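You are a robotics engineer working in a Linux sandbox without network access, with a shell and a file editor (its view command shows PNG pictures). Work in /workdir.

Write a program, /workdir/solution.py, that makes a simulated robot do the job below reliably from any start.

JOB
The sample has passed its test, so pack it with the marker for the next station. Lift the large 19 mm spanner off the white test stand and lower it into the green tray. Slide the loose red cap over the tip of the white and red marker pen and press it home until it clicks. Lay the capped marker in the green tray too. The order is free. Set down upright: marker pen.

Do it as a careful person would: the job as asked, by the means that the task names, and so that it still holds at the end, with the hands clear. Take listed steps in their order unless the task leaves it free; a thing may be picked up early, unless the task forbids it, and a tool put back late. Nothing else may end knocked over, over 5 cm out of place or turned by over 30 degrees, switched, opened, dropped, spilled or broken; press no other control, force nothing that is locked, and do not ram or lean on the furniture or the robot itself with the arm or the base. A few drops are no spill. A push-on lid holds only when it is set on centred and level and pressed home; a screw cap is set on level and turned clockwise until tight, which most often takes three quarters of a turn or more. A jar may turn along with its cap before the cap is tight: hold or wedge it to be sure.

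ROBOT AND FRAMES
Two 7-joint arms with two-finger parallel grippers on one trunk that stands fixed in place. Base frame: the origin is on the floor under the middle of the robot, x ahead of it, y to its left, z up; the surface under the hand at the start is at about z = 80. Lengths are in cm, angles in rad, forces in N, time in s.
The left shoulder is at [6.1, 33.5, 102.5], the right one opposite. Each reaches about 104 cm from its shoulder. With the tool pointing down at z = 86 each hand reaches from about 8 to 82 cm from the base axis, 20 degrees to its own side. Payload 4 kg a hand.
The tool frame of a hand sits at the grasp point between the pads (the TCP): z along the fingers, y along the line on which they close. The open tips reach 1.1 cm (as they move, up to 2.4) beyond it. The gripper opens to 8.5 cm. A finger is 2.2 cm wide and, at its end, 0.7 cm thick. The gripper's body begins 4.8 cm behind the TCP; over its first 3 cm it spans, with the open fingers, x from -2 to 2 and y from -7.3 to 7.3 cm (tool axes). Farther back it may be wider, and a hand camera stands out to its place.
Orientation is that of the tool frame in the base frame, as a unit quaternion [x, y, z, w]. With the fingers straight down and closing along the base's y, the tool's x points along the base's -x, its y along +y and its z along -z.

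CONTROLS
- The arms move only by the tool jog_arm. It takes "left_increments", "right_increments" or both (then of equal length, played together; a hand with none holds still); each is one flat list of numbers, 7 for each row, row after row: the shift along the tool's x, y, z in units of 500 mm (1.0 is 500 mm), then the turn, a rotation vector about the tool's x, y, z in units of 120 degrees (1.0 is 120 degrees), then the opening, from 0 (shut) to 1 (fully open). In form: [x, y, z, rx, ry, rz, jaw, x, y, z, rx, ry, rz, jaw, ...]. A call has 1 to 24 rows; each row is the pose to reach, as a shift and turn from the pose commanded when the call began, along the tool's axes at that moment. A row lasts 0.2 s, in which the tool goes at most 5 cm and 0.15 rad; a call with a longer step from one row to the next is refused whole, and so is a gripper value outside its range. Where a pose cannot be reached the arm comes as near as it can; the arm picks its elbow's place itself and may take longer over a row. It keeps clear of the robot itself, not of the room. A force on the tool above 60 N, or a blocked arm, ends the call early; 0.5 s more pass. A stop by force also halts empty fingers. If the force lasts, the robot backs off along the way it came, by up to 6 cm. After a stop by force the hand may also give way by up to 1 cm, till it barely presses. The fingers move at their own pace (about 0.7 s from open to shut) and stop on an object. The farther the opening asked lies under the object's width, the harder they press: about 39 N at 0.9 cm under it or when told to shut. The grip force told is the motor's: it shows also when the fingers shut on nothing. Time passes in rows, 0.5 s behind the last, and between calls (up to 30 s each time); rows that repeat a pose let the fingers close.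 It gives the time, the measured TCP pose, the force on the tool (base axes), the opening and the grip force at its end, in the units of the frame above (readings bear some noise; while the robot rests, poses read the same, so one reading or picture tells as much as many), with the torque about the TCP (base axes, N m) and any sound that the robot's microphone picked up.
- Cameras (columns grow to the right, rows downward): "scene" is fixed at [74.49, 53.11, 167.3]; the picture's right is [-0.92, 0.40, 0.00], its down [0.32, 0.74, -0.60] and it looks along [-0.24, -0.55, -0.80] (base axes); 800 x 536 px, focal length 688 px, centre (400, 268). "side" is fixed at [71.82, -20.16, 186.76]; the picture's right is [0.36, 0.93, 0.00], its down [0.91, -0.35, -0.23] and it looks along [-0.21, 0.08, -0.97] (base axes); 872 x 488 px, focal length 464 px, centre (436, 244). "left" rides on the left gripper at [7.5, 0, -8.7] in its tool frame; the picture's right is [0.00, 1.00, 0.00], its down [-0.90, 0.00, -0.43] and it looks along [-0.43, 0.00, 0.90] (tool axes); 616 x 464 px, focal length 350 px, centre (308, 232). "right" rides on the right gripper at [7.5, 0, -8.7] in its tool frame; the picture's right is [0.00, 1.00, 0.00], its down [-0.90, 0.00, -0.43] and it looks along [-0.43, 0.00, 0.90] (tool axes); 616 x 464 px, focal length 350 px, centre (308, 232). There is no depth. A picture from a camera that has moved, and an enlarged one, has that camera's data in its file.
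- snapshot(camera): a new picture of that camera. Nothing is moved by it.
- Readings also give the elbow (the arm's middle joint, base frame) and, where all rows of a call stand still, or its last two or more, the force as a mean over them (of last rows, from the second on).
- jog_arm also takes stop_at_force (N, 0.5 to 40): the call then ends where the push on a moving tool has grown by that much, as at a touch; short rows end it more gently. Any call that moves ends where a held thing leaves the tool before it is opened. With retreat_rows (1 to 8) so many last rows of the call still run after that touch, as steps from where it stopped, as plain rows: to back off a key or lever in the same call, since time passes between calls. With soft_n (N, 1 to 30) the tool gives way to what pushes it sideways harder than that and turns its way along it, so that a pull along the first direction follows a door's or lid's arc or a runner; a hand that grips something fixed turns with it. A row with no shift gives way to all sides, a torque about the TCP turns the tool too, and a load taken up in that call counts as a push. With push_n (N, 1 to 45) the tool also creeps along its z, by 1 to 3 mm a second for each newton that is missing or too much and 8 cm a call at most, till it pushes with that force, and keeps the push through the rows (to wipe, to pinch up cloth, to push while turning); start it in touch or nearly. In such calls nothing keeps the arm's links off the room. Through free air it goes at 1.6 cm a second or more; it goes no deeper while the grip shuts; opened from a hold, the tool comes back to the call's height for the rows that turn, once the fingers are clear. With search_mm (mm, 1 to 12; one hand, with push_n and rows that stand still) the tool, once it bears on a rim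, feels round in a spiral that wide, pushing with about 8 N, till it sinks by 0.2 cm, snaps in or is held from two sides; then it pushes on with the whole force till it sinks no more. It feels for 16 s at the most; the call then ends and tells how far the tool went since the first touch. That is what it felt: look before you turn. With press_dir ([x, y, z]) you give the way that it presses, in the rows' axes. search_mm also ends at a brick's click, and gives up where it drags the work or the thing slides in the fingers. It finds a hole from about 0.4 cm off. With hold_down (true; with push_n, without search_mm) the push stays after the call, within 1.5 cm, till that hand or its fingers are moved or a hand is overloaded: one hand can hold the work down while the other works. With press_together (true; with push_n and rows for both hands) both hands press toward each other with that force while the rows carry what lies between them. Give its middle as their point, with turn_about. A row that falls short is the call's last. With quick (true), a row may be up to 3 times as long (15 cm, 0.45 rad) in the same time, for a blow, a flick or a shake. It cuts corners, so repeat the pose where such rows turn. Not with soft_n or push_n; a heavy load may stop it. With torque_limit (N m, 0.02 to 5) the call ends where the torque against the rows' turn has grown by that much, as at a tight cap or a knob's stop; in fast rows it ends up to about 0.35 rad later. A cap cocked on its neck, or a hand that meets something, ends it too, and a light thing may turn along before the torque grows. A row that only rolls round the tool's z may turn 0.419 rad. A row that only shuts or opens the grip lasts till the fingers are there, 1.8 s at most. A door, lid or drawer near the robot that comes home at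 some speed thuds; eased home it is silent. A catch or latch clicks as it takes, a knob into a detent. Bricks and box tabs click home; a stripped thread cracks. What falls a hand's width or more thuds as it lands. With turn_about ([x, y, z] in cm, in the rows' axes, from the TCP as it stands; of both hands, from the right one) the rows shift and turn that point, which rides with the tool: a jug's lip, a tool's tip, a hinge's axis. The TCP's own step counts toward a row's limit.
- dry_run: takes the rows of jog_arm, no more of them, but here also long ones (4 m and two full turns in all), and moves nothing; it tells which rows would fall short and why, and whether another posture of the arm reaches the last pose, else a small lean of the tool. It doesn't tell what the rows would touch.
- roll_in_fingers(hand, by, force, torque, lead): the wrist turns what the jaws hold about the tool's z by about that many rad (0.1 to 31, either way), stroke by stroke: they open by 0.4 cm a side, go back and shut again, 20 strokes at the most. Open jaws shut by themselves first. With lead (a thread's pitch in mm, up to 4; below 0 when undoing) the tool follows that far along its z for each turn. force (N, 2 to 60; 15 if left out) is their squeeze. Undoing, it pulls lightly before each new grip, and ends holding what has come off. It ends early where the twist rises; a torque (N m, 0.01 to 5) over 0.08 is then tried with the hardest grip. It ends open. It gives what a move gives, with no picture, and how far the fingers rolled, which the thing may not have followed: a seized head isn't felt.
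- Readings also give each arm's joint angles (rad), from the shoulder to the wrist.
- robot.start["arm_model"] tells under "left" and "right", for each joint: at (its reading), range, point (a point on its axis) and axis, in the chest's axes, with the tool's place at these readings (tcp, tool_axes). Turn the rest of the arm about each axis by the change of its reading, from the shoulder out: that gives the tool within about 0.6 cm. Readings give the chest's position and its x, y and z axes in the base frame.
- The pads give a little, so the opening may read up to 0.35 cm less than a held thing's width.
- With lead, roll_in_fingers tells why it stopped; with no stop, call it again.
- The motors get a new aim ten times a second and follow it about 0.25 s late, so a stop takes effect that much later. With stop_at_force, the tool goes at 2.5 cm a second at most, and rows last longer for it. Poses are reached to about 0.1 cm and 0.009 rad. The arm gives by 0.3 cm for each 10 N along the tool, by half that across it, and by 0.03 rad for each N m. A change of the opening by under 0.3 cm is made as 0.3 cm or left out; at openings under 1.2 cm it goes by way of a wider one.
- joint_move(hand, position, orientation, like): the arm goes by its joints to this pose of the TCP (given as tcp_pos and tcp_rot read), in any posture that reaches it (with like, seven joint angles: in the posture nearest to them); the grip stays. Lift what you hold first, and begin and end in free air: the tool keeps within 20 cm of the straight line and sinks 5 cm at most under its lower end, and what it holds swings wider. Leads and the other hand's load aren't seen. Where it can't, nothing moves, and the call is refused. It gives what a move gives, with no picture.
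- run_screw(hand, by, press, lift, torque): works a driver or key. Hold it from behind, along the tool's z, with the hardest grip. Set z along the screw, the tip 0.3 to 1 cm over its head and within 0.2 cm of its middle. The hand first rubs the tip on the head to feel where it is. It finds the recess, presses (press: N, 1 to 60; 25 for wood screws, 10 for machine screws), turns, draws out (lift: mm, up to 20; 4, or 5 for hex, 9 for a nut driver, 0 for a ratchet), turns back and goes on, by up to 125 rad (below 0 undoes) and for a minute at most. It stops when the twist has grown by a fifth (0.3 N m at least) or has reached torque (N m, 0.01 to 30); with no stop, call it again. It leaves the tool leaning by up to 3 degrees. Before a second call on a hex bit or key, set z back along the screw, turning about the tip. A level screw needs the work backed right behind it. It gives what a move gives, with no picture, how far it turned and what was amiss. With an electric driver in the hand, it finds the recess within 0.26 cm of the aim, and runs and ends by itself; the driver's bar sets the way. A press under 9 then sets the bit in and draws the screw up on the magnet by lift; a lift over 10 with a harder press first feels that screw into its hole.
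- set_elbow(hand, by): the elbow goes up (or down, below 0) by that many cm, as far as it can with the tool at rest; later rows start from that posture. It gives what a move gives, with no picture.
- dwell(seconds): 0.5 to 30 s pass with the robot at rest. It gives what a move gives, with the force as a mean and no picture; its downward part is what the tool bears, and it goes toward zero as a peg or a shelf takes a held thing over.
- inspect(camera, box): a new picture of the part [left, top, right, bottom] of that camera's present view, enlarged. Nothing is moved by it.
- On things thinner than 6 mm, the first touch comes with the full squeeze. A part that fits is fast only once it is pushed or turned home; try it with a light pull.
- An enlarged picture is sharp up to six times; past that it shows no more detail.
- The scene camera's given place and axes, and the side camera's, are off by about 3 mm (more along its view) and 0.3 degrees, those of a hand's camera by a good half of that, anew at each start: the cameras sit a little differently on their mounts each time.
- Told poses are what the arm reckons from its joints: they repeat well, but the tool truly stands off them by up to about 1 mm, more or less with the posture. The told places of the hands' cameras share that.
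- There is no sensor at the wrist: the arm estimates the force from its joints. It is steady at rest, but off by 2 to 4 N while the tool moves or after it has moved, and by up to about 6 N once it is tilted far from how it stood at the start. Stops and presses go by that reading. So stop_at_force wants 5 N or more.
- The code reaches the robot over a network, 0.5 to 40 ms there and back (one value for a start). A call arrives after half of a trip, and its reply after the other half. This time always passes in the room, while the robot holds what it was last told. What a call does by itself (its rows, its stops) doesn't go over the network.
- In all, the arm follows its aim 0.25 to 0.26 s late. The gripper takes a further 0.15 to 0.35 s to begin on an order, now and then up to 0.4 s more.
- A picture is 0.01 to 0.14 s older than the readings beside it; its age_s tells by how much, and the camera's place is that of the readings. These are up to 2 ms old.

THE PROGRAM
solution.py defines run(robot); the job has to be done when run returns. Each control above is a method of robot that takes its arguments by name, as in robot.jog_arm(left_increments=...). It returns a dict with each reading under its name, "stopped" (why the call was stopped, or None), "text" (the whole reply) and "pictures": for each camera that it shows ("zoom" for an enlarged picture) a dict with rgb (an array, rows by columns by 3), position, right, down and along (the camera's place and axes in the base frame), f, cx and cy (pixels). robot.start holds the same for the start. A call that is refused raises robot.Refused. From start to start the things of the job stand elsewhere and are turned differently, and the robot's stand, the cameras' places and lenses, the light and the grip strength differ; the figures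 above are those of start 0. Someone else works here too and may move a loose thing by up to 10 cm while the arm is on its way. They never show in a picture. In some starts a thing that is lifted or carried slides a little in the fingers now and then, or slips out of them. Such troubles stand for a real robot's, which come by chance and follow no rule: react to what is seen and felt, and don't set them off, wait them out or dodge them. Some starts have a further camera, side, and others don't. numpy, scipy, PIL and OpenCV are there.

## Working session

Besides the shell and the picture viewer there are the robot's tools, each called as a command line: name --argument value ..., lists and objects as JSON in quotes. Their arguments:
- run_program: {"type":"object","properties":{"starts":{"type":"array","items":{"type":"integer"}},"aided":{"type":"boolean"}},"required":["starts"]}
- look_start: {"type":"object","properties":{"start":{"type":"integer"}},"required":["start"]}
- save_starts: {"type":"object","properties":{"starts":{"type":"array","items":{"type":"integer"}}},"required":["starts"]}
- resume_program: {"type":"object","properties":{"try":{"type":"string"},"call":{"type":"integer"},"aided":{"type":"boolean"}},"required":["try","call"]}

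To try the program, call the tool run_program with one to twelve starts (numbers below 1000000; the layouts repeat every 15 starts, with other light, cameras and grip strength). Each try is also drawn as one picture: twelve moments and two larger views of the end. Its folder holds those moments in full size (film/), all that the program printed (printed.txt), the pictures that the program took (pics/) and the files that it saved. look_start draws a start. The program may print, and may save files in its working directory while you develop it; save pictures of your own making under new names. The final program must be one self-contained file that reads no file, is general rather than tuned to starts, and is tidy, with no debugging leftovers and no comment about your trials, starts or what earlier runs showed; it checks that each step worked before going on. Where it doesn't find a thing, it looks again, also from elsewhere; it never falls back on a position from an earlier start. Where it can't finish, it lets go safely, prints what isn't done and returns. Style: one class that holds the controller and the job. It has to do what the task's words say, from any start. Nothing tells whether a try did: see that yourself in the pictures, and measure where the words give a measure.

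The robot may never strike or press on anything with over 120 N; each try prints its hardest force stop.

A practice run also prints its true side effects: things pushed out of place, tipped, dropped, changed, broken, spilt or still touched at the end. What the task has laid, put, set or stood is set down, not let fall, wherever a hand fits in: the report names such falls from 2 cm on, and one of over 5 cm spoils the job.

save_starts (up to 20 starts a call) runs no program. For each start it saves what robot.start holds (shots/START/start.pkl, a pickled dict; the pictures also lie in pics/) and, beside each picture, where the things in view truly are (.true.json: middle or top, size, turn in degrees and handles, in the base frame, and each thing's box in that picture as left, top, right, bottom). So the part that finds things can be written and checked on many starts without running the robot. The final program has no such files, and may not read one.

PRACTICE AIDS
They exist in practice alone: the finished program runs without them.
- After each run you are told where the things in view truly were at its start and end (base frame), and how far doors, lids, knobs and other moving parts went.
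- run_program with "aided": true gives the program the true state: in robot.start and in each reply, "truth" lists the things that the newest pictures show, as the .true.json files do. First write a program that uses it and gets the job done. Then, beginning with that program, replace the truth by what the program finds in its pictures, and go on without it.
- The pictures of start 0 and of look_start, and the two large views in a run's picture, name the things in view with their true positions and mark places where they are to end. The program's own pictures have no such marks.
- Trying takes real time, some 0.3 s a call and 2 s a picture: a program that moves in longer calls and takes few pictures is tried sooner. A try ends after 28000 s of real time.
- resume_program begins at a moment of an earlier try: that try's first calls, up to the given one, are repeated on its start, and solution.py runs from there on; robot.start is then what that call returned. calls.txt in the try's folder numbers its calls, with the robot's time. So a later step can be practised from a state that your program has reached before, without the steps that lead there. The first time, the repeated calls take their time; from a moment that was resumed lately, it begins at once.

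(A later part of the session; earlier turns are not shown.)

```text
truly, at the end (base frame, cm): spanner middle [52.1, 16.6, 80.9], turned -136.0 degrees; pass tray top [52.2, 16.6, 80.4], turned 76.0 degrees; marker pen middle [48.4, 27.4, 86.3], turned -13.0 degrees; bottle cap middle [59.7, -38.0, 88.8], turned -98.0 degrees; bottle cap middle [60.2, -33.0, 88.8], turned -123.0 degrees; marker cap middle [48.4, 27.5, 91.4], turned -146.0 degrees; test cell middle [76.3, -30.4, 97.1], slid to -0.2 (shut -0.2, open 0.4); chrome electrolyte bottle middle [59.7, -38.0, 84.7], turned -98.0 degrees; nickel electrolyte bottle middle [60.2, -33.0, 84.7], turned -123.0 degrees; water beaker middle [59.0, -43.4, 83.1], turned -138.0 degrees; test head middle [82.0, -28.7, 101.9], slid to 9.0 (shut 0.0, open 10.0); waste beaker middle [58.5, -49.6, 83.1], turned -140.0 degrees; rubber pad middle [72.5, -28.8, 84.5], turned -90.0 degrees; pass tray middle [52.2, 16.6, 83.0], turned 76.0 degrees; test stand middle [79.1, -24.7, 94.4], turned -90.0 degrees; left tilt foot middle [68.4, 15.5, 81.9], turned to -0.0 degrees (shut 0.0, open 95.0)
truly, parts that move: stop key slides from 0 (shut) to 2 (open) mm: -0 at the start, -0 to -0 on the way, -0 at the end; list key slides from 0 (shut) to 2 (open) mm: -0 at the start, -0 to -0 on the way, -0 at the end; save key slides from 0 (shut) to 2 (open) mm: -0 at the start, -0 to -0 on the way, -0 at the end; start key slides from 0 (shut) to 2 (open) mm: -0 at the start, -0 to -0 on the way, -0 at the end; end point knob turns from -60 (shut) to 60 (open) degrees: 0 at the start, 0 to 0 on the way, 0 at the end; mode key slides from 0 (shut) to 2 (open) mm: -0 at the start, -0 to -0 on the way, -0 at the end; reset button slides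 from 0 (shut) to 2 (open) mm: -0 at the start, -0 to -0 on the way, -0 at the end; balance knob turns from -120 (shut) to 120 (open) degrees: 0 at the start, 0 to 0 on the way, 0 at the end
Done.

start 416: the program ran to its end; ended at 308 s after 259 calls; force stops 0; side effects: none; picture: runs/056_start416/film.png
truly, at the start (base frame, cm): spanner middle [73.2, -22.9, 85.6], turned -82.0 degrees; pass tray top [50.9, 14.7, 80.4], turned -177.0 degrees; marker pen middle [56.9, -1.9, 80.9], turned -90.0 degrees; pass tray middle [50.9, 14.7, 83.0], turned -177.0 degrees; handwheel middle [52.4, -75.0, 100.9], turned to -0.0 degrees (shut -1350.0, open 1560.0); anvil middle [52.8, -75.0, 112.9], slid to -0.0 (shut -3.0, open 3.5); stop key middle [68.7, 10.0, 87.9], slid to -0.0 (shut 0.0, open 0.2); list key middle [68.5, 6.3, 87.9], slid to -0.0 (shut 0.0, open 0.2); save key middle [68.4, 10.0, 85.7], slid to -0.0 (shut 0.0, open 0.2); start key middle [68.3, 8.1, 85.7], slid to -0.0 (shut 0.0, open 0.2); mode key middle [68.3, 6.3, 85.7], slid to -0.0 (shut 0.0, open 0.2); end point knob middle [67.5, 3.2, 86.3], turned to 0.0 degrees (shut -60.0, open 60.0); left tilt foot middle [68.4, 20.5, 81.9], turned to -0.0 degrees (shut 0.0, open 95.0); balance knob middle [67.4, -3.3, 86.5], turned to 0.0 degrees (shut -120.0, open 120.0); marker cap middle [50.9, -12.0, 82.2], turned -90.0 degrees; right tilt foot middle [67.7, -4.3, 81.9], turned to -0.0 degrees (shut 0.0, open 95.0)
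truly, at the end (base frame, cm): spanner middle [72.1, -23.1, 85.6], turned -84.0 degrees; pass tray top [50.9, 14.7, 80.4], turned -177.0 degrees; marker pen middle [56.9, -1.9, 80.9], turned -90.0 degrees; bottle cap middle [59.7, -33.0, 88.8], turned -98.0 degrees; bottle cap middle [60.2, -28.0, 88.8], turned -123.0 degrees; chrome electrolyte bottle middle [59.7, -33.0, 84.7], turned -98.0 degrees; water beaker middle [59.0, -38.3, 83.1], turned -138.0 degrees; test cell middle [76.3, -25.4, 97.1], slid to -0.2 (shut -0.2, open 0.4); waste beaker middle [58.5, -44.6, 83.1], turned -140.0 degrees; nickel electrolyte bottle middle [60.2, -28.0, 84.7], turned -123.0 degrees; test head middle [82.0, -23.7, 101.9], slid to 8.99 (shut 0.0, open 10.0); rubber pad middle [72.6, -23.8, 84.5], turned -90.0 degrees; left tilt foot middle [68.6, 19.1, 81.9], turned to -0.0 degrees (shut 0.0, open 95.0); anvil middle [52.8, -75.0, 112.9], slid to -0.0 (shut -3.0, open 3.5); handwheel middle [52.4, -75.0, 100.9], turned to -0.0 degrees (shut -1350.0, open 1560.0); pass tray middle [50.9, 14.7, 83.0], turned -177.0 degrees
truly, parts that move: handwheel turns from -1350 (shut) to 1560 (open) degrees: -0 at the start, -0 to -0 on the way, -0 at the end; anvil slides from -30 (shut) to 35 (open) mm: -0 at the start, -0 to -0 on the way, -0 at the end; stop key slides from 0 (shut) to 2 (open) mm: -0 at the start, -0 to -0 on the way, -0 at the end; list key slides from 0 (shut) to 2 (open) mm: -0 at the start, -0 to -0 on the way, -0 at the end; save key slides from 0 (shut) to 2 (open) mm: -0 at the start, -0 to -0 on the way, -0 at the end; start key slides from 0 (shut) to 2 (open) mm: -0 at the start, -0 to -0 on the way, -0 at the end; mode key slides from 0 (shut) to 2 (open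) mm: -0 at the start, -0 to -0 on the way, -0 at the end; end point knob turns from -60 (shut) to 60 (open) degrees: 0 at the start, 0 to 0 on the way, 0 at the end
tback: the right hand has no free way.
Setback: the right hand has no free way.
Setback: the marker wasn't found.
Setback: the right hand has no free way.
Setback: the right hand has no free way.
Setback: the right hand has no free way.
Setback: the marker wasn't found.
Setback: there is no place for the spanner.
Setback: there is no place for the spanner.
Setback: there is no place for the spanner.
Setback: there is no place for the spanner.
Setback: there is no place for the spanner.
Setback: there is no place for the spanner.
Setback: there is no place for the spanner.
Setback: there is no place for the spanner.
Setback: there is no place for the spanner.
Setback: there is no place for the spanner.
Setback: there is no place for the spanner.
Setback: there is no place for the spanner.
Setback: there is no place for the spanner.
Setback: there is no place for the spanner.
Setback: there is no place for the spanner.
Setback: there is no place for the spanner.
Setback: there is no place for the spanner.
Setback: there is no place for the spanner.
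Setback: there is no place for the spanner.
Setback: there is no place for the spanner.
Setback: there is no place for the spanner.
Setback: there is no place for the spanner.
Setback: there is no place for the spanner.
Setback: there is no place for the spanner.
Setback: there is no place for the spanner.
Setback: there is no place for the spanner.
Setback: there is no place for the spanner.
Setback: there is no place for the spanner.
Setback: there is no place for the spanner.
Setback: there is no place for the spanner.
Setback: there is no place for the spanner.
Setback: there is no place for the spanner.
Setback: there is no place for the spanner.
Setback: there is no place for the spanner.
Setback: there is no place for the spanner.
Setback: there is no place for the spanner.
Setback: there is no place for the spanner.
Setback: there is no place for the spanner.
Setback: there is no place for the spanner.
Setback: there is no place for the spanner.
Setback: there is no place for the spanner.
Setback: there is no place for the spanner.
Setback: there is no place for the spanner.
Setback: there is no place for the spanner.
Setback: there is no place for the spanner.
Setback: there is no place for the spanner.
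Setback: there is no place for the spanner.
Setback: there is no place for the spanner.
Not done: the cap is not on the marker; the marker does not stand in the tray; the spanner does not lie in the tray.

start 417: the program ran to its end; ended at 303 s after 195 calls; force stops 0; side effects: none; picture: runs/056_start417/film.png
truly, at the start (base frame, cm): spanner middle [78.2, -22.9, 85.6], turned -82.0 degrees; pass tray top [62.5, 34.2, 80.4], turned -176.0 degrees; marker pen middle [61.9, -1.9, 80.9], turned -90.0 degrees; marker cap middle [55.9, -12.0, 82.2], turned -90.0 degrees; bottle cap middle [65.2, -28.0, 88.8], turned -123.0 degrees; bottle cap middle [64.7, -33.0, 88.8], turned -98.0 degrees; nickel electrolyte bottle middle [65.2, -28.0, 84.7], turned -123.0 degrees; chrome electrolyte bottle middle [64.7, -33.0, 84.7], turned -98.0 degrees; stop key middle [73.7, 10.0, 87.9], slid to -0.0 (shut 0.0, open 0.2); list key middle [73.5, 6.3, 87.9], slid to -0.0 (shut 0.0, open 0.2); save key middle [73.4, 10.0, 85.7], slid to -0.0 (shut 0.0, open 0.2); start key middle [73.3, 8.1, 85.7], slid to -0.0 (shut 0.0, open 0.2); end point knob middle [72.5, 3.2, 86.3], turned to 0.0 degrees (shut -60.0, open 60.0); mode key middle [73.3, 6.3, 85.7], slid to -0.0 (shut 0.0, open 0.2); water beaker middle [64.0, -38.3, 83.1], turned -138.0 degrees; pass tray middle [62.5, 34.2, 83.0], turned -176.0 degrees
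truly, at the end (base frame, cm): spanner middle [62.8, 34.5, 80.9], turned -144.0 degrees; pass tray top [62.5, 34.2, 80.4], turned -176.0 degrees; marker pen middle [52.3, 39.7, 86.3], turned -24.0 degrees; marker cap middle [52.3, 39.8, 91.4], turned -175.0 degrees; bottle cap middle [64.7, -33.0, 88.8], turned -98.0 degrees; bottle cap middle [65.2, -28.0, 88.8], turned -123.0 degrees; chrome electrolyte bottle middle [64.7, -33.0, 84.7], turned -98.0 degrees; water beaker middle [64.0, -38.3, 83.1], turned -138.0 degrees; waste beaker middle [63.5, -44.6, 83.1], turned -140.0 degrees; pass tray middle [62.5, 34.2, 83.0], turned -176.0 degrees; nickel electrolyte bottle middle [65.2, -28.0, 84.7], turned -123.0 degrees; test cell middle [81.3, -25.4, 97.1], slid to -0.2 (shut -0.2, open 0.4); test head middle [87.0, -23.6, 101.9], slid to 9.0 (shut 0.0, open 10.0); rubber pad middle [77.5, -23.8, 84.5], turned -90.0 degrees; left tilt foot middle [73.4, 20.5, 81.9], turned to -0.0 degrees (shut 0.0, open 95.0); pipette plunger middle [76.0, 60.9, 81.5], slid to -0.0 (shut 0.0, open 1.5)
truly, parts that move: stop key slides from 0 (shut) to 2 (open) mm: -0 at the start, -0 to -0 on the way, -0 at the end; list key slides from 0 (shut) to 2 (open) mm: -0 at the start, -0 to -0 on the way, -0 at the end; save key slides from 0 (shut) to 2 (open) mm: -0 at the start, -0 to -0 on the way, -0 at the end; start key slides from 0 (shut) to 2 (open) mm: -0 at the start, -0 to -0 on the way, -0 at the end; end point knob turns from -60 (shut) to 60 (open) degrees: 0 at the start, 0 to 0 on the way, 0 at the end; mode key slides from 0 (shut) to 2 (open) mm: -0 at the start, -0 to -0 on the way, -0 at the end; balance knob turns from -120 (shut) to 120 (open) degrees: 0 at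 the start, 0 to 0 on the way, 0 at the end; left tilt foot turns from 0 (shut) to 95 (open) degrees: -0 at the start, -0 to -0 on the way, -0 at the end
Done.

start 418: the program ran to its end; ended at 243 s after 153 calls; force stops 0; side effects: none; picture: runs/056_start418/film.png
truly, at the start (base frame, cm): spanner middle [83.2, -27.9, 85.6], turned -82.0 degrees; pass tray top [71.0, 32.5, 80.4], turned 160.0 degrees; marker pen middle [66.9, -6.9, 80.9], turned -90.0 degrees; marker cap middle [60.9, -17.0, 82.2], turned -90.0 degrees; bottle cap middle [70.2, -33.0, 88.8], turned -123.0 degrees; bottle cap middle [69.7, -38.0, 88.8], turned -98.0 degrees; nickel electrolyte bottle middle [70.2, -33.0, 84.7], turned -123.0 degrees; chrome electrolyte bottle middle [69.7, -38.0, 84.7], turned -98.0 degrees; water beaker middle [69.0, -43.4, 83.1], turned -138.0 degrees; waste beaker middle [68.5, -49.6, 83.1], turned -140.0 degrees; balance knob middle [77.4, -8.3, 86.5], turned to 0.0 degrees (shut -120.0, open 120.0); test cell middle [86.3, -30.4, 97.1], slid to -0.2 (shut -0.2, open 0.4); rubber pad middle [82.5, -28.8, 84.5], turned -90.0 degrees; stop key middle [78.7, 5.0, 87.9], slid to -0.0 (shut 0.0, open 0.2); right tilt foot middle [77.7, -9.3, 81.9], turned to -0.0 degrees (shut 0.0, open 95.0); list key middle [78.5, 1.3, 87.9], slid to -0.0 (shut 0.0, open 0.2)
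truly, at the end (base frame, cm): spanner middle [71.0, 32.7, 80.9], turned 12.0 degrees; pass tray top [71.0, 32.5, 80.4], turned 160.0 degrees; marker pen middle [63.8, 42.1, 86.3], turned 167.0 degrees; marker cap middle [63.9, 42.1, 91.4], turned 100.0 degrees; bottle cap middle [69.7, -38.0, 88.8], turned -98.0 degrees; bottle cap middle [70.2, -33.0, 88.8], turned -123.0 degrees; chrome electrolyte bottle middle [69.7, -38.0, 84.7], turned -98.0 degrees; nickel electrolyte bottle middle [70.2, -33.0, 84.7], turned -123.0 degrees; water beaker middle [69.0, -43.4, 83.1], turned -138.0 degrees; waste beaker middle [68.5, -49.6, 83.1], turned -140.0 degrees; pass tray middle [71.0, 32.5, 83.0], turned 160.0 degrees; test cell middle [86.3, -30.4, 97.1], slid to -0.2 (shut -0.2, open 0.4); rubber pad middle [82.5, -28.8, 84.5], turned -90.0 degrees; test head middle [92.0, -28.7, 101.9], slid to 9.0 (shut 0.0, open 10.0); pipette plunger middle [81.0, 55.8, 81.5], slid to -0.0 (shut 0.0, open 1.5); anvil middle [62.8, -80.0, 112.9], slid to -0.0 (shut -3.0, open 3.5)
truly, parts that move: balance knob turns from -120 (shut) to 120 (open) degrees: 0 at the start, 0 to 0 on the way, 0 at the end; test cell slides from -2 (shut) to 4 (open) mm: -2 at the start, -2 to -2 on the way, -2 at the end; stop key slides from 0 (shut) to 2 (open) mm: -0 at the start, -0 to -0 on the way, -0 at the end; right tilt foot turns from 0 (shut) to 95 (open) degrees: -0 at the start, -0 to -0 on the way, -0 at the end; list key slides from 0 (shut) to 2 (open) mm: -0 at the start, -0 to -0 on the way, -0 at the end; save key slides from 0 (shut) to 2 (open) mm: -0 at the start, -0 to -0 on the way, -0 at the end; start key slides from 0 (shut) to 2 (open) mm: -0 at the start, -0 to -0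 on the way, -0 at the end; mode key slides from 0 (shut) to 2 (open) mm: -0 at the start, -0 to -0 on the way, -0 at the end
Done.

start 419: the program ran to its end; ended at 274 s after 177 calls; force stops 0; side effects: none; picture: runs/056_start419/film.png
truly, at the start (base frame, cm): spanner middle [78.2, -27.9, 85.6], turned -82.0 degrees; pass tray top [66.0, 35.0, 80.4], turned -95.0 degrees; marker pen middle [61.9, -6.9, 80.9], turned -90.0 degrees; stop key middle [73.7, 5.0, 87.9], slid to -0.0 (shut 0.0, open 0.2); left tilt foot middle [73.4, 15.5, 81.9], turned to -0.0 degrees (shut 0.0, open 95.0); save key middle [73.4, 5.0, 85.7], slid to -0.0 (shut 0.0, open 0.2); pass tray middle [66.0, 35.0, 83.0], turned -95.0 degrees; start key middle [73.3, 3.1, 85.7], slid to -0.0 (shut 0.0, open 0.2); end point knob middle [72.5, -1.9, 86.3], turned to 0.0 degrees (shut -60.0, open 60.0); anvil middle [57.8, -80.0, 112.9], slid to -0.0 (shut -3.0, open 3.5); handwheel middle [57.4, -80.0, 100.9], turned to -0.0 degrees (shut -1350.0, open 1560.0); balance knob middle [72.4, -8.3, 86.5], turned to 0.0 degrees (shut -120.0, open 120.0); right tilt foot middle [72.7, -9.3, 81.9], turned to -0.0 degrees (shut 0.0, open 95.0); marker cap middle [55.9, -17.0, 82.2], turned -90.0 degrees; thickness meter middle [85.2, 2.8, 84.9], turned -92.0 degrees; waste beaker middle [63.5, -49.6, 83.1], turned -140.0 degrees
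truly, at the end (base frame, cm): spanner middle [66.2, 35.4, 80.9], turned -127.0 degrees; pass tray top [66.0, 35.0, 80.4], turned -94.0 degrees; marker pen middle [60.6, 45.0, 86.3], turned 67.0 degrees; marker cap middle [60.5, 44.9, 91.4], turned -79.0 degrees; bottle cap middle [64.7, -38.0, 88.8], turned -98.0 degrees; bottle cap middle [65.2, -33.0, 88.8], turned -123.0 degrees; chrome electrolyte bottle middle [64.7, -38.0, 84.7], turned -98.0 degrees; nickel electrolyte bottle middle [65.2, -33.0, 84.7], turned -123.0 degrees; water beaker middle [64.0, -43.4, 83.1], turned -138.0 degrees; test cell middle [81.3, -30.4, 97.1], slid to -0.2 (shut -0.2, open 0.4); pass tray middle [66.0, 35.0, 83.0], turned -94.0 degrees; waste beaker middle [63.5, -49.6, 83.1], turned -140.0 degrees; test head middle [87.0, -28.7, 101.9], slid to 9.0 (shut 0.0, open 10.0); rubber pad middle [77.6, -28.8, 84.5], turned -90.0 degrees; pipette plunger middle [76.0, 55.8, 81.5], slid to -0.0 (shut 0.0, open 1.5); left tilt foot middle [73.4, 15.5, 81.9], turned to -0.0 degrees (shut 0.0, open 95.0)
truly, parts that move: stop key slides from 0 (shut) to 2 (open) mm: -0 at the start, -0 to -0 on the way, -0 at the end; left tilt foot turns from 0 (shut) to 95 (open) degrees: -0 at the start, -0 to -0 on the way, -0 at the end; save key slides from 0 (shut) to 2 (open) mm: -0 at the start, -0 to -0 on the way, -0 at the end; start key slides from 0 (shut) to 2 (open) mm: -0 at the start, -0 to -0 on the way, -0 at the end; end point knob turns from -60 (shut) to 60 (open) degrees: 0 at the start, 0 to 0 on the way, 0 at the end; anvil slides from -30 (shut) to 35 (open) mm: -0 at the start, -0 to -0 on the way, -0 at the end; handwheel turns from -1350 (shut) to 1560 (open) degrees: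 -0 at the start, -0 to -0 on the way, -0 at the end; balance knob turns from -120 (shut) to 120 (open) degrees: 0 at the start, 0 to 0 on the way, 0 at the end
Setback: the right hand didn't get hold of the marker.
Setback: the marker slipped out of the right hand.
Setback: the spanner slipped out of the right hand.
Done.

start 420: the program ran to its end; ended at 216 s after 137 calls; force stops 0; side effects: none; picture: runs/056_start420/film.png
truly, at the start (base frame, cm): spanner middle [78.2, -27.9, 85.6], turned -82.0 degrees; pass tray top [56.3, 21.8, 80.4], turned 8.0 degrees; marker pen middle [61.9, -6.9, 80.9], turned -90.0 degrees; marker cap middle [55.9, -17.0, 82.2], turned -90.0 degrees; bottle cap middle [65.2, -33.0, 88.8], turned -123.0 degrees; bottle cap middle [64.7, -38.0, 88.8], turned -98.0 degrees; nickel electrolyte bottle middle [65.2, -33.0, 84.7], turned -123.0 degrees; chrome electrolyte bottle middle [64.7, -38.0, 84.7], turned -98.0 degrees; pass tray middle [56.3, 21.8, 83.0], turned 8.0 degrees; water beaker middle [64.0, -43.4, 83.1], turned -138.0 degrees; balance knob middle [72.4, -8.3, 86.5], turned to 0.0 degrees (shut -120.0, open 120.0); test cell middle [81.3, -30.4, 97.1], slid to -0.2 (shut -0.2, open 0.4)
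truly, at the end (base frame, cm): spanner middle [56.4, 21.7, 80.9], turned -24.0 degrees; pass tray top [56.4, 21.8, 80.4], turned 8.0 degrees; marker pen middle [65.5, 29.1, 86.3], turned 73.0 degrees; bottle cap middle [64.7, -38.0, 88.8], turned -98.0 degrees; marker cap middle [65.3, 29.1, 91.4], turned -81.0 degrees; bottle cap middle [65.2, -33.0, 88.8], turned -123.0 degrees; chrome electrolyte bottle middle [64.7, -38.0, 84.7], turned -98.0 degrees; nickel electrolyte bottle middle [65.2, -33.0, 84.7], turned -123.0 degrees; water beaker middle [64.0, -43.4, 83.1], turned -138.0 degrees; test cell middle [81.3, -30.4, 97.1], slid to -0.2 (shut -0.2, open 0.4); waste beaker middle [63.5, -49.6, 83.1], turned -140.0 degrees; test head middle [87.0, -28.7, 101.9], slid to 9.0 (shut 0.0, open 10.0); pass tray middle [56.4, 21.8, 83.0], turned 8.0 degrees; rubber pad middle [77.5, -28.8, 84.5], turned -90.0 degrees; pipette plunger middle [76.0, 55.8, 81.5], slid to -0.0 (shut 0.0, open 1.5); left tilt foot middle [73.4, 15.5, 81.9], turned to -0.0 degrees (shut 0.0, open 95.0)
truly, parts that move: balance knob turns from -120 (shut) to 120 (open) degrees: 0 at the start, 0 to 0 on the way, 0 at the end; test cell slides from -2 (shut) to 4 (open) mm: -2 at the start, -2 to -2 on the way, -2 at the end; stop key slides from 0 (shut) to 2 (open) mm: -0 at the start, -0 to -0 on the way, -0 at the end; list key slides from 0 (shut) to 2 (open) mm: -0 at the start, -0 to -0 on the way, -0 at the end; save key slides from 0 (shut) to 2 (open) mm: -0 at the start, -0 to -0 on the way, -0 at the end; start key slides from 0 (shut) to 2 (open) mm: -0 at the start, -0 to -0 on the way, -0 at the end; mode key slides from 0 (shut) to 2 (open) mm: -0 at the start, -0 to -0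 on the way, -0 at the end; end point knob turns from -60 (shut) to 60 (open) degrees: 0 at the start, 0 to 0 on the way, 0 at the end
Done.

start 421: the program ran to its end; ended at 228 s after 141 calls; force stops 0; side effects: none; picture: runs/056_start421/film.png
truly, at the start (base frame, cm): spanner middle [83.2, -17.9, 85.6], turned -82.0 degrees; pass tray top [69.2, 46.3, 80.4], turned -10.0 degrees; marker pen middle [66.9, 3.1, 80.9], turned -90.0 degrees; stop key middle [78.7, 15.0, 87.9], slid to -0.0 (shut 0.0, open 0.2); anvil middle [62.8, -70.0, 112.9], slid to -0.0 (shut -3.0, open 3.5); handwheel middle [62.4, -70.0, 100.9], turned to -0.0 degrees (shut -1350.0, open 1560.0); list key middle [78.5, 11.3, 87.9], slid to -0.0 (shut 0.0, open 0.2); save key middle [78.4, 15.0, 85.7], slid to -0.0 (shut 0.0, open 0.2); start key middle [78.3, 13.1, 85.7], slid to -0.0 (shut 0.0, open 0.2); mode key middle [78.3, 11.3, 85.7], slid to -0.0 (shut 0.0, open 0.2); end point knob middle [77.5, 8.1, 86.3], turned to 0.0 degrees (shut -60.0, open 60.0); left tilt foot middle [78.4, 25.5, 81.9], turned to -0.0 degrees (shut 0.0, open 95.0); marker cap middle [60.9, -7.0, 82.2], turned -90.0 degrees; balance knob middle [77.4, 1.7, 86.5], turned to 0.0 degrees (shut -120.0, open 120.0); pass tray middle [69.2, 46.3, 83.0], turned -10.0 degrees
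truly, at the end (base frame, cm): spanner middle [69.2, 45.9, 80.9], turned 22.0 degrees; pass tray top [69.3, 46.3, 80.4], turned -10.0 degrees; marker pen middle [60.8, 53.5, 86.3], turned -84.0 degrees; marker cap middle [60.9, 53.6, 91.4], turned 126.0 degrees; bottle cap middle [69.7, -28.0, 88.8], turned -98.0 degrees; bottle cap middle [70.2, -23.0, 88.8], turned -123.0 degrees; waste beaker middle [68.5, -39.6, 83.1], turned -140.0 degrees; water beaker middle [69.0, -33.4, 83.1], turned -138.0 degrees; chrome electrolyte bottle middle [69.7, -28.0, 84.7], turned -98.0 degrees; pass tray middle [69.3, 46.3, 83.0], turned -10.0 degrees; anvil middle [62.8, -70.0, 112.9], slid to -0.0 (shut -3.0, open 3.5); handwheel middle [62.4, -70.0, 100.9], turned to -0.0 degrees (shut -1350.0, open 1560.0); nickel electrolyte bottle middle [70.2, -23.0, 84.7], turned -123.0 degrees; test cell middle [86.3, -20.4, 97.1], slid to -0.2 (shut -0.2, open 0.4); left tilt foot middle [78.4, 25.5, 81.9], turned to -0.0 degrees (shut 0.0, open 95.0); rubber pad middle [82.5, -18.8, 84.5], turned -90.0 degrees
truly, parts that move: stop key slides from 0 (shut) to 2 (open) mm: -0 at the start, -0 to -0 on the way, -0 at the end; anvil slides from -30 (shut) to 35 (open) mm: -0 at the start, -0 to -0 on the way, -0 at the end; handwheel turns from -1350 (shut) to 1560 (open) degrees: -0 at the start, -0 to -0 on the way, -0 at the end; list key slides from 0 (shut) to 2 (open) mm: -0 at the start, -0 to -0 on the way, -0 at the end; save key slides from 0 (shut) to 2 (open) mm: -0 at the start, -0 to -0 on the way, -0 at the end; start key slides from 0 (shut) to 2 (open) mm: -0 at the start, -0 to -0 on the way, -0 at the end; mode key slides from 0 (shut) to 2 (open) mm: -0 at the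 start, -0 to -0 on the way, -0 at the end; end point knob turns from -60 (shut) to 60 (open) degrees: 0 at the start, 0 to 0 on the way, 0 at the end
Done.

start 422: the program ran to its end; ended at 220 s after 137 calls; force stops 0; side effects: none; picture: runs/056_start422/film.png
truly, at the start (base frame, cm): spanner middle [78.2, -27.9, 85.6], turned -82.0 degrees; pass tray top [55.9, 22.0, 80.4], turned -10.0 degrees; marker pen middle [61.9, -6.9, 80.9], turned -90.0 degrees; pass tray middle [55.9, 22.0, 83.0], turned -10.0 degrees; marker cap middle [55.9, -17.0, 82.2], turned -90.0 degrees; stop key middle [73.7, 5.0, 87.9], slid to -0.0 (shut 0.0, open 0.2); list key middle [73.5, 1.3, 87.9], slid to -0.0 (shut 0.0, open 0.2); save key middle [73.4, 5.0, 85.7], slid to -0.0 (shut 0.0, open 0.2); start key middle [73.3, 3.1, 85.7], slid to -0.0 (shut 0.0, open 0.2); mode key middle [73.3, 1.3, 85.7], slid to -0.0 (shut 0.0, open 0.2); end point knob middle [72.5, -1.9, 86.3], turned to 0.0 degrees (shut -60.0, open 60.0); bottle cap middle [65.2, -33.0, 88.8], turned -123.0 degrees; left tilt foot middle [73.4, 15.5, 81.9], turned to -0.0 degrees (shut 0.0, open 95.0); reset button middle [72.4, -5.7, 86.0], slid to -0.0 (shut 0.0, open 0.2); bottle cap middle [64.7, -38.0, 88.8], turned -98.0 degrees; balance knob middle [72.4, -8.3, 86.5], turned to 0.0 degrees (shut -120.0, open 120.0)
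truly, at the end (base frame, cm): spanner middle [55.7, 22.1, 80.9], turned -42.0 degrees; pass tray top [55.9, 22.0, 80.4], turned -10.0 degrees; marker pen middle [66.7, 26.5, 86.3], turned 84.0 degrees; bottle cap middle [64.7, -38.0, 88.8], turned -98.0 degrees; bottle cap middle [65.2, -33.0, 88.8], turned -123.0 degrees; marker cap middle [66.6, 26.5, 91.4], turned -70.0 degrees; chrome electrolyte bottle middle [64.7, -38.0, 84.7], turned -98.0 degrees; nickel electrolyte bottle middle [65.2, -33.0, 84.7], turned -123.0 degrees; water beaker middle [64.0, -43.4, 83.1], turned -138.0 degrees; test cell middle [81.3, -30.4, 97.1], slid to -0.2 (shut -0.2, open 0.4); waste beaker middle [63.5, -49.6, 83.1], turned -140.0 degrees; pass tray middle [55.9, 22.0, 83.0], turned -10.0 degrees; test head middle [87.0, -28.7, 101.9], slid to 9.0 (shut 0.0, open 10.0); rubber pad middle [77.6, -28.8, 84.5], turned -90.0 degrees; pipette plunger middle [76.0, 55.8, 81.5], slid to -0.0 (shut 0.0, open 1.5); left tilt foot middle [73.4, 15.5, 81.9], turned to -0.0 degrees (shut 0.0, open 95.0)
truly, parts that move: stop key slides from 0 (shut) to 2 (open) mm: -0 at the start, -0 to -0 on the way, -0 at the end; list key slides from 0 (shut) to 2 (open) mm: -0 at the start, -0 to -0 on the way, -0 at the end; save key slides from 0 (shut) to 2 (open) mm: -0 at the start, -0 to -0 on the way, -0 at the end; start key slides from 0 (shut) to 2 (open) mm: -0 at the start, -0 to -0 on the way, -0 at the end; mode key slides from 0 (shut) to 2 (open) mm: -0 at the start, -0 to -0 on the way, -0 at the end; end point knob turns from -60 (shut) to 60 (open) degrees: 0 at the start, 0 to 0 on the way, 0 at the end; left tilt foot turns from 0 (shut) to 95 (open) degrees: -0 at the start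, -0 to -0 on the way, -0 at the end; reset button slides from 0 (shut) to 2 (open) mm: -0 at the start, -0 to -0 on the way, -0 at the end
Done.

start 423: the program ran to its end; ended at 268 s after 173 calls; force stops 0; side effects: none; picture: runs/056_start423/film.png
truly, at the start (base frame, cm): spanner middle [78.2, -17.9, 85.6], turned -82.0 degrees; pass tray top [55.9, 38.4, 80.4], turned -71.0 degrees; marker pen middle [61.9, 3.1, 80.9], turned -90.0 degrees; bottle cap middle [65.2, -23.0, 88.8], turned -123.0 degrees; bottle cap middle [64.7, -28.0, 88.8], turned -98.0 degrees; nickel electrolyte bottle middle [65.2, -23.0, 84.7], turned -123.0 degrees; chrome electrolyte bottle middle [64.7, -28.0, 84.7], turned -98.0 degrees; marker cap middle [55.9, -7.0, 82.2], turned -90.0 degrees; water beaker middle [64.0, -33.4, 83.1], turned -138.0 degrees; waste beaker middle [63.5, -39.6, 83.1], turned -140.0 degrees; test cell middle [81.3, -20.4, 97.1], slid to -0.2 (shut -0.2, open 0.4); rubber pad middle [77.5, -18.8, 84.5], turned -90.0 degrees; pass tray middle [55.9, 38.4, 83.0], turned -71.0 degrees; balance knob middle [72.4, 1.7, 86.5], turned to 0.0 degrees (shut -120.0, open 120.0); test head middle [87.0, -18.7, 101.9], slid to 9.0 (shut 0.0, open 10.0); reset button middle [72.4, 4.3, 86.0], slid to -0.0 (shut 0.0, open 0.2)
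truly, at the end (base frame, cm): spanner middle [55.8, 38.8, 80.9], turned -40.0 degrees; pass tray top [55.9, 38.4, 80.4], turned -71.0 degrees; marker pen middle [58.7, 49.9, 86.3], turned -90.0 degrees; marker cap middle [58.7, 50.0, 91.4], turned 169.0 degrees; bottle cap middle [64.7, -28.0, 88.8], turned -98.0 degrees; bottle cap middle [65.2, -23.0, 88.8], turned -123.0 degrees; waste beaker middle [63.5, -39.6, 83.1], turned -140.0 degrees; pass tray middle [55.9, 38.4, 83.0], turned -71.0 degrees; water beaker middle [64.0, -33.4, 83.1], turned -138.0 degrees; chrome electrolyte bottle middle [64.7, -28.0, 84.7], turned -98.0 degrees; nickel electrolyte bottle middle [65.2, -23.0, 84.7], turned -123.0 degrees; anvil middle [57.8, -70.0, 112.9], slid to -0.0 (shut -3.0, open 3.5); handwheel middle [57.4, -70.0, 100.9], turned to -0.0 degrees (shut -1350.0, open 1560.0); test cell middle [81.3, -20.4, 97.1], slid to -0.2 (shut -0.2, open 0.4); left tilt foot middle [73.4, 25.5, 81.9], turned to -0.0 degrees (shut 0.0, open 95.0); stop key middle [73.7, 15.0, 87.9], slid to -0.0 (shut 0.0, open 0.2)
truly, parts that move: test cell slides from -2 (shut) to 4 (open) mm: -2 at the start, -2 to -2 on the way, -2 at the end; balance knob turns from -120 (shut) to 120 (open) degrees: 0 at the start, 0 to 0 on the way, 0 at the end; test head slides from 0 (shut) to 100 (open) mm: 90 at the start, 90 to 90 on the way, 90 at the end; reset button slides from 0 (shut) to 2 (open) mm: -0 at the start, -0 to -0 on the way, -0 at the end; stop key slides from 0 (shut) to 2 (open) mm: -0 at the start, -0 to -0 on the way, -0 at the end; list key slides from 0 (shut) to 2 (open) mm: -0 at the start, -0 to -0 on the way, -0 at the end; end point knob turns from -60 (shut) to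 60 (open) degrees: 0 at the start, 0 to 0 on the way, 0 at the end; start key slides from 0 (shut) to 2 (open) mm: -0 at the start, -0 to -0 on the way, -0 at the end
Done.
```

```bash
cd /workdir; uniq -c runs/056_start416/printed.txt | head -40; ls runs/056_start416/pics | head -40; head -30 runs/056_start416/calls.txt
```

```text
      2 Setback: the fingers met something on their way to the marker.
      3 Setback: the right hand has no free way.
      1 Setback: the marker wasn't found.
      3 Setback: the right hand has no free way.
      1 Setback: the marker wasn't found.
     48 Setback: there is no place for the spanner.
      1 Not done: the cap is not on the marker; the marker does not stand in the tray; the spanner does not lie in the tray.
000_left.json
000_left.png
000_right.json
000_right.png
000_scene.json
000_scene.png
000_side.json
000_side.png
005_left.json
005_left.png
008_left.json
008_left.png
016_right.json
016_right.png
020_right.json
020_right.png
021_scene.json
021_scene.png
022_side.json
022_side.png
026_left.json
026_left.png
028_left.json
028_left.png
038_right.json
038_right.png
042_right.json
042_right.png
044_right.json
044_right.png
052_right.json
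052_right.png
055_right.json
055_right.png
058_right.json
058_right.png
062_right.json
062_right.png
065_right.json
065_right.png
1 0.3 s dry_run
2 5.4 s jog_arm
3 6.7 s jog_arm
4 6.7 s snapshot
5 6.8 s dry_run
6 9.5 s jog_arm
7 9.5 s snapshot
8 9.6 s dry_run
9 14.7 s jog_arm
10 23.3 s joint_move
11 23.4 s dry_run
12 25.9 s jog_arm
13 25.9 s snapshot
14 26.0 s dry_run
15 28.8 s jog_arm
16 28.8 s snapshot
17 39.2 s snapshot
18 39.2 s snapshot
19 40.0 s dry_run
20 44.6 s jog_arm
21 44.6 s snapshot
22 46.6 s jog_arm
23 46.6 s snapshot
24 47.5 s jog_arm
25 50.0 s jog_arm
26 50.7 s jog_arm
27 52.0 s jog_arm
28 53.5 s jog_arm
29 53.9 s dry_run
30 58.0 s jog_arm
```

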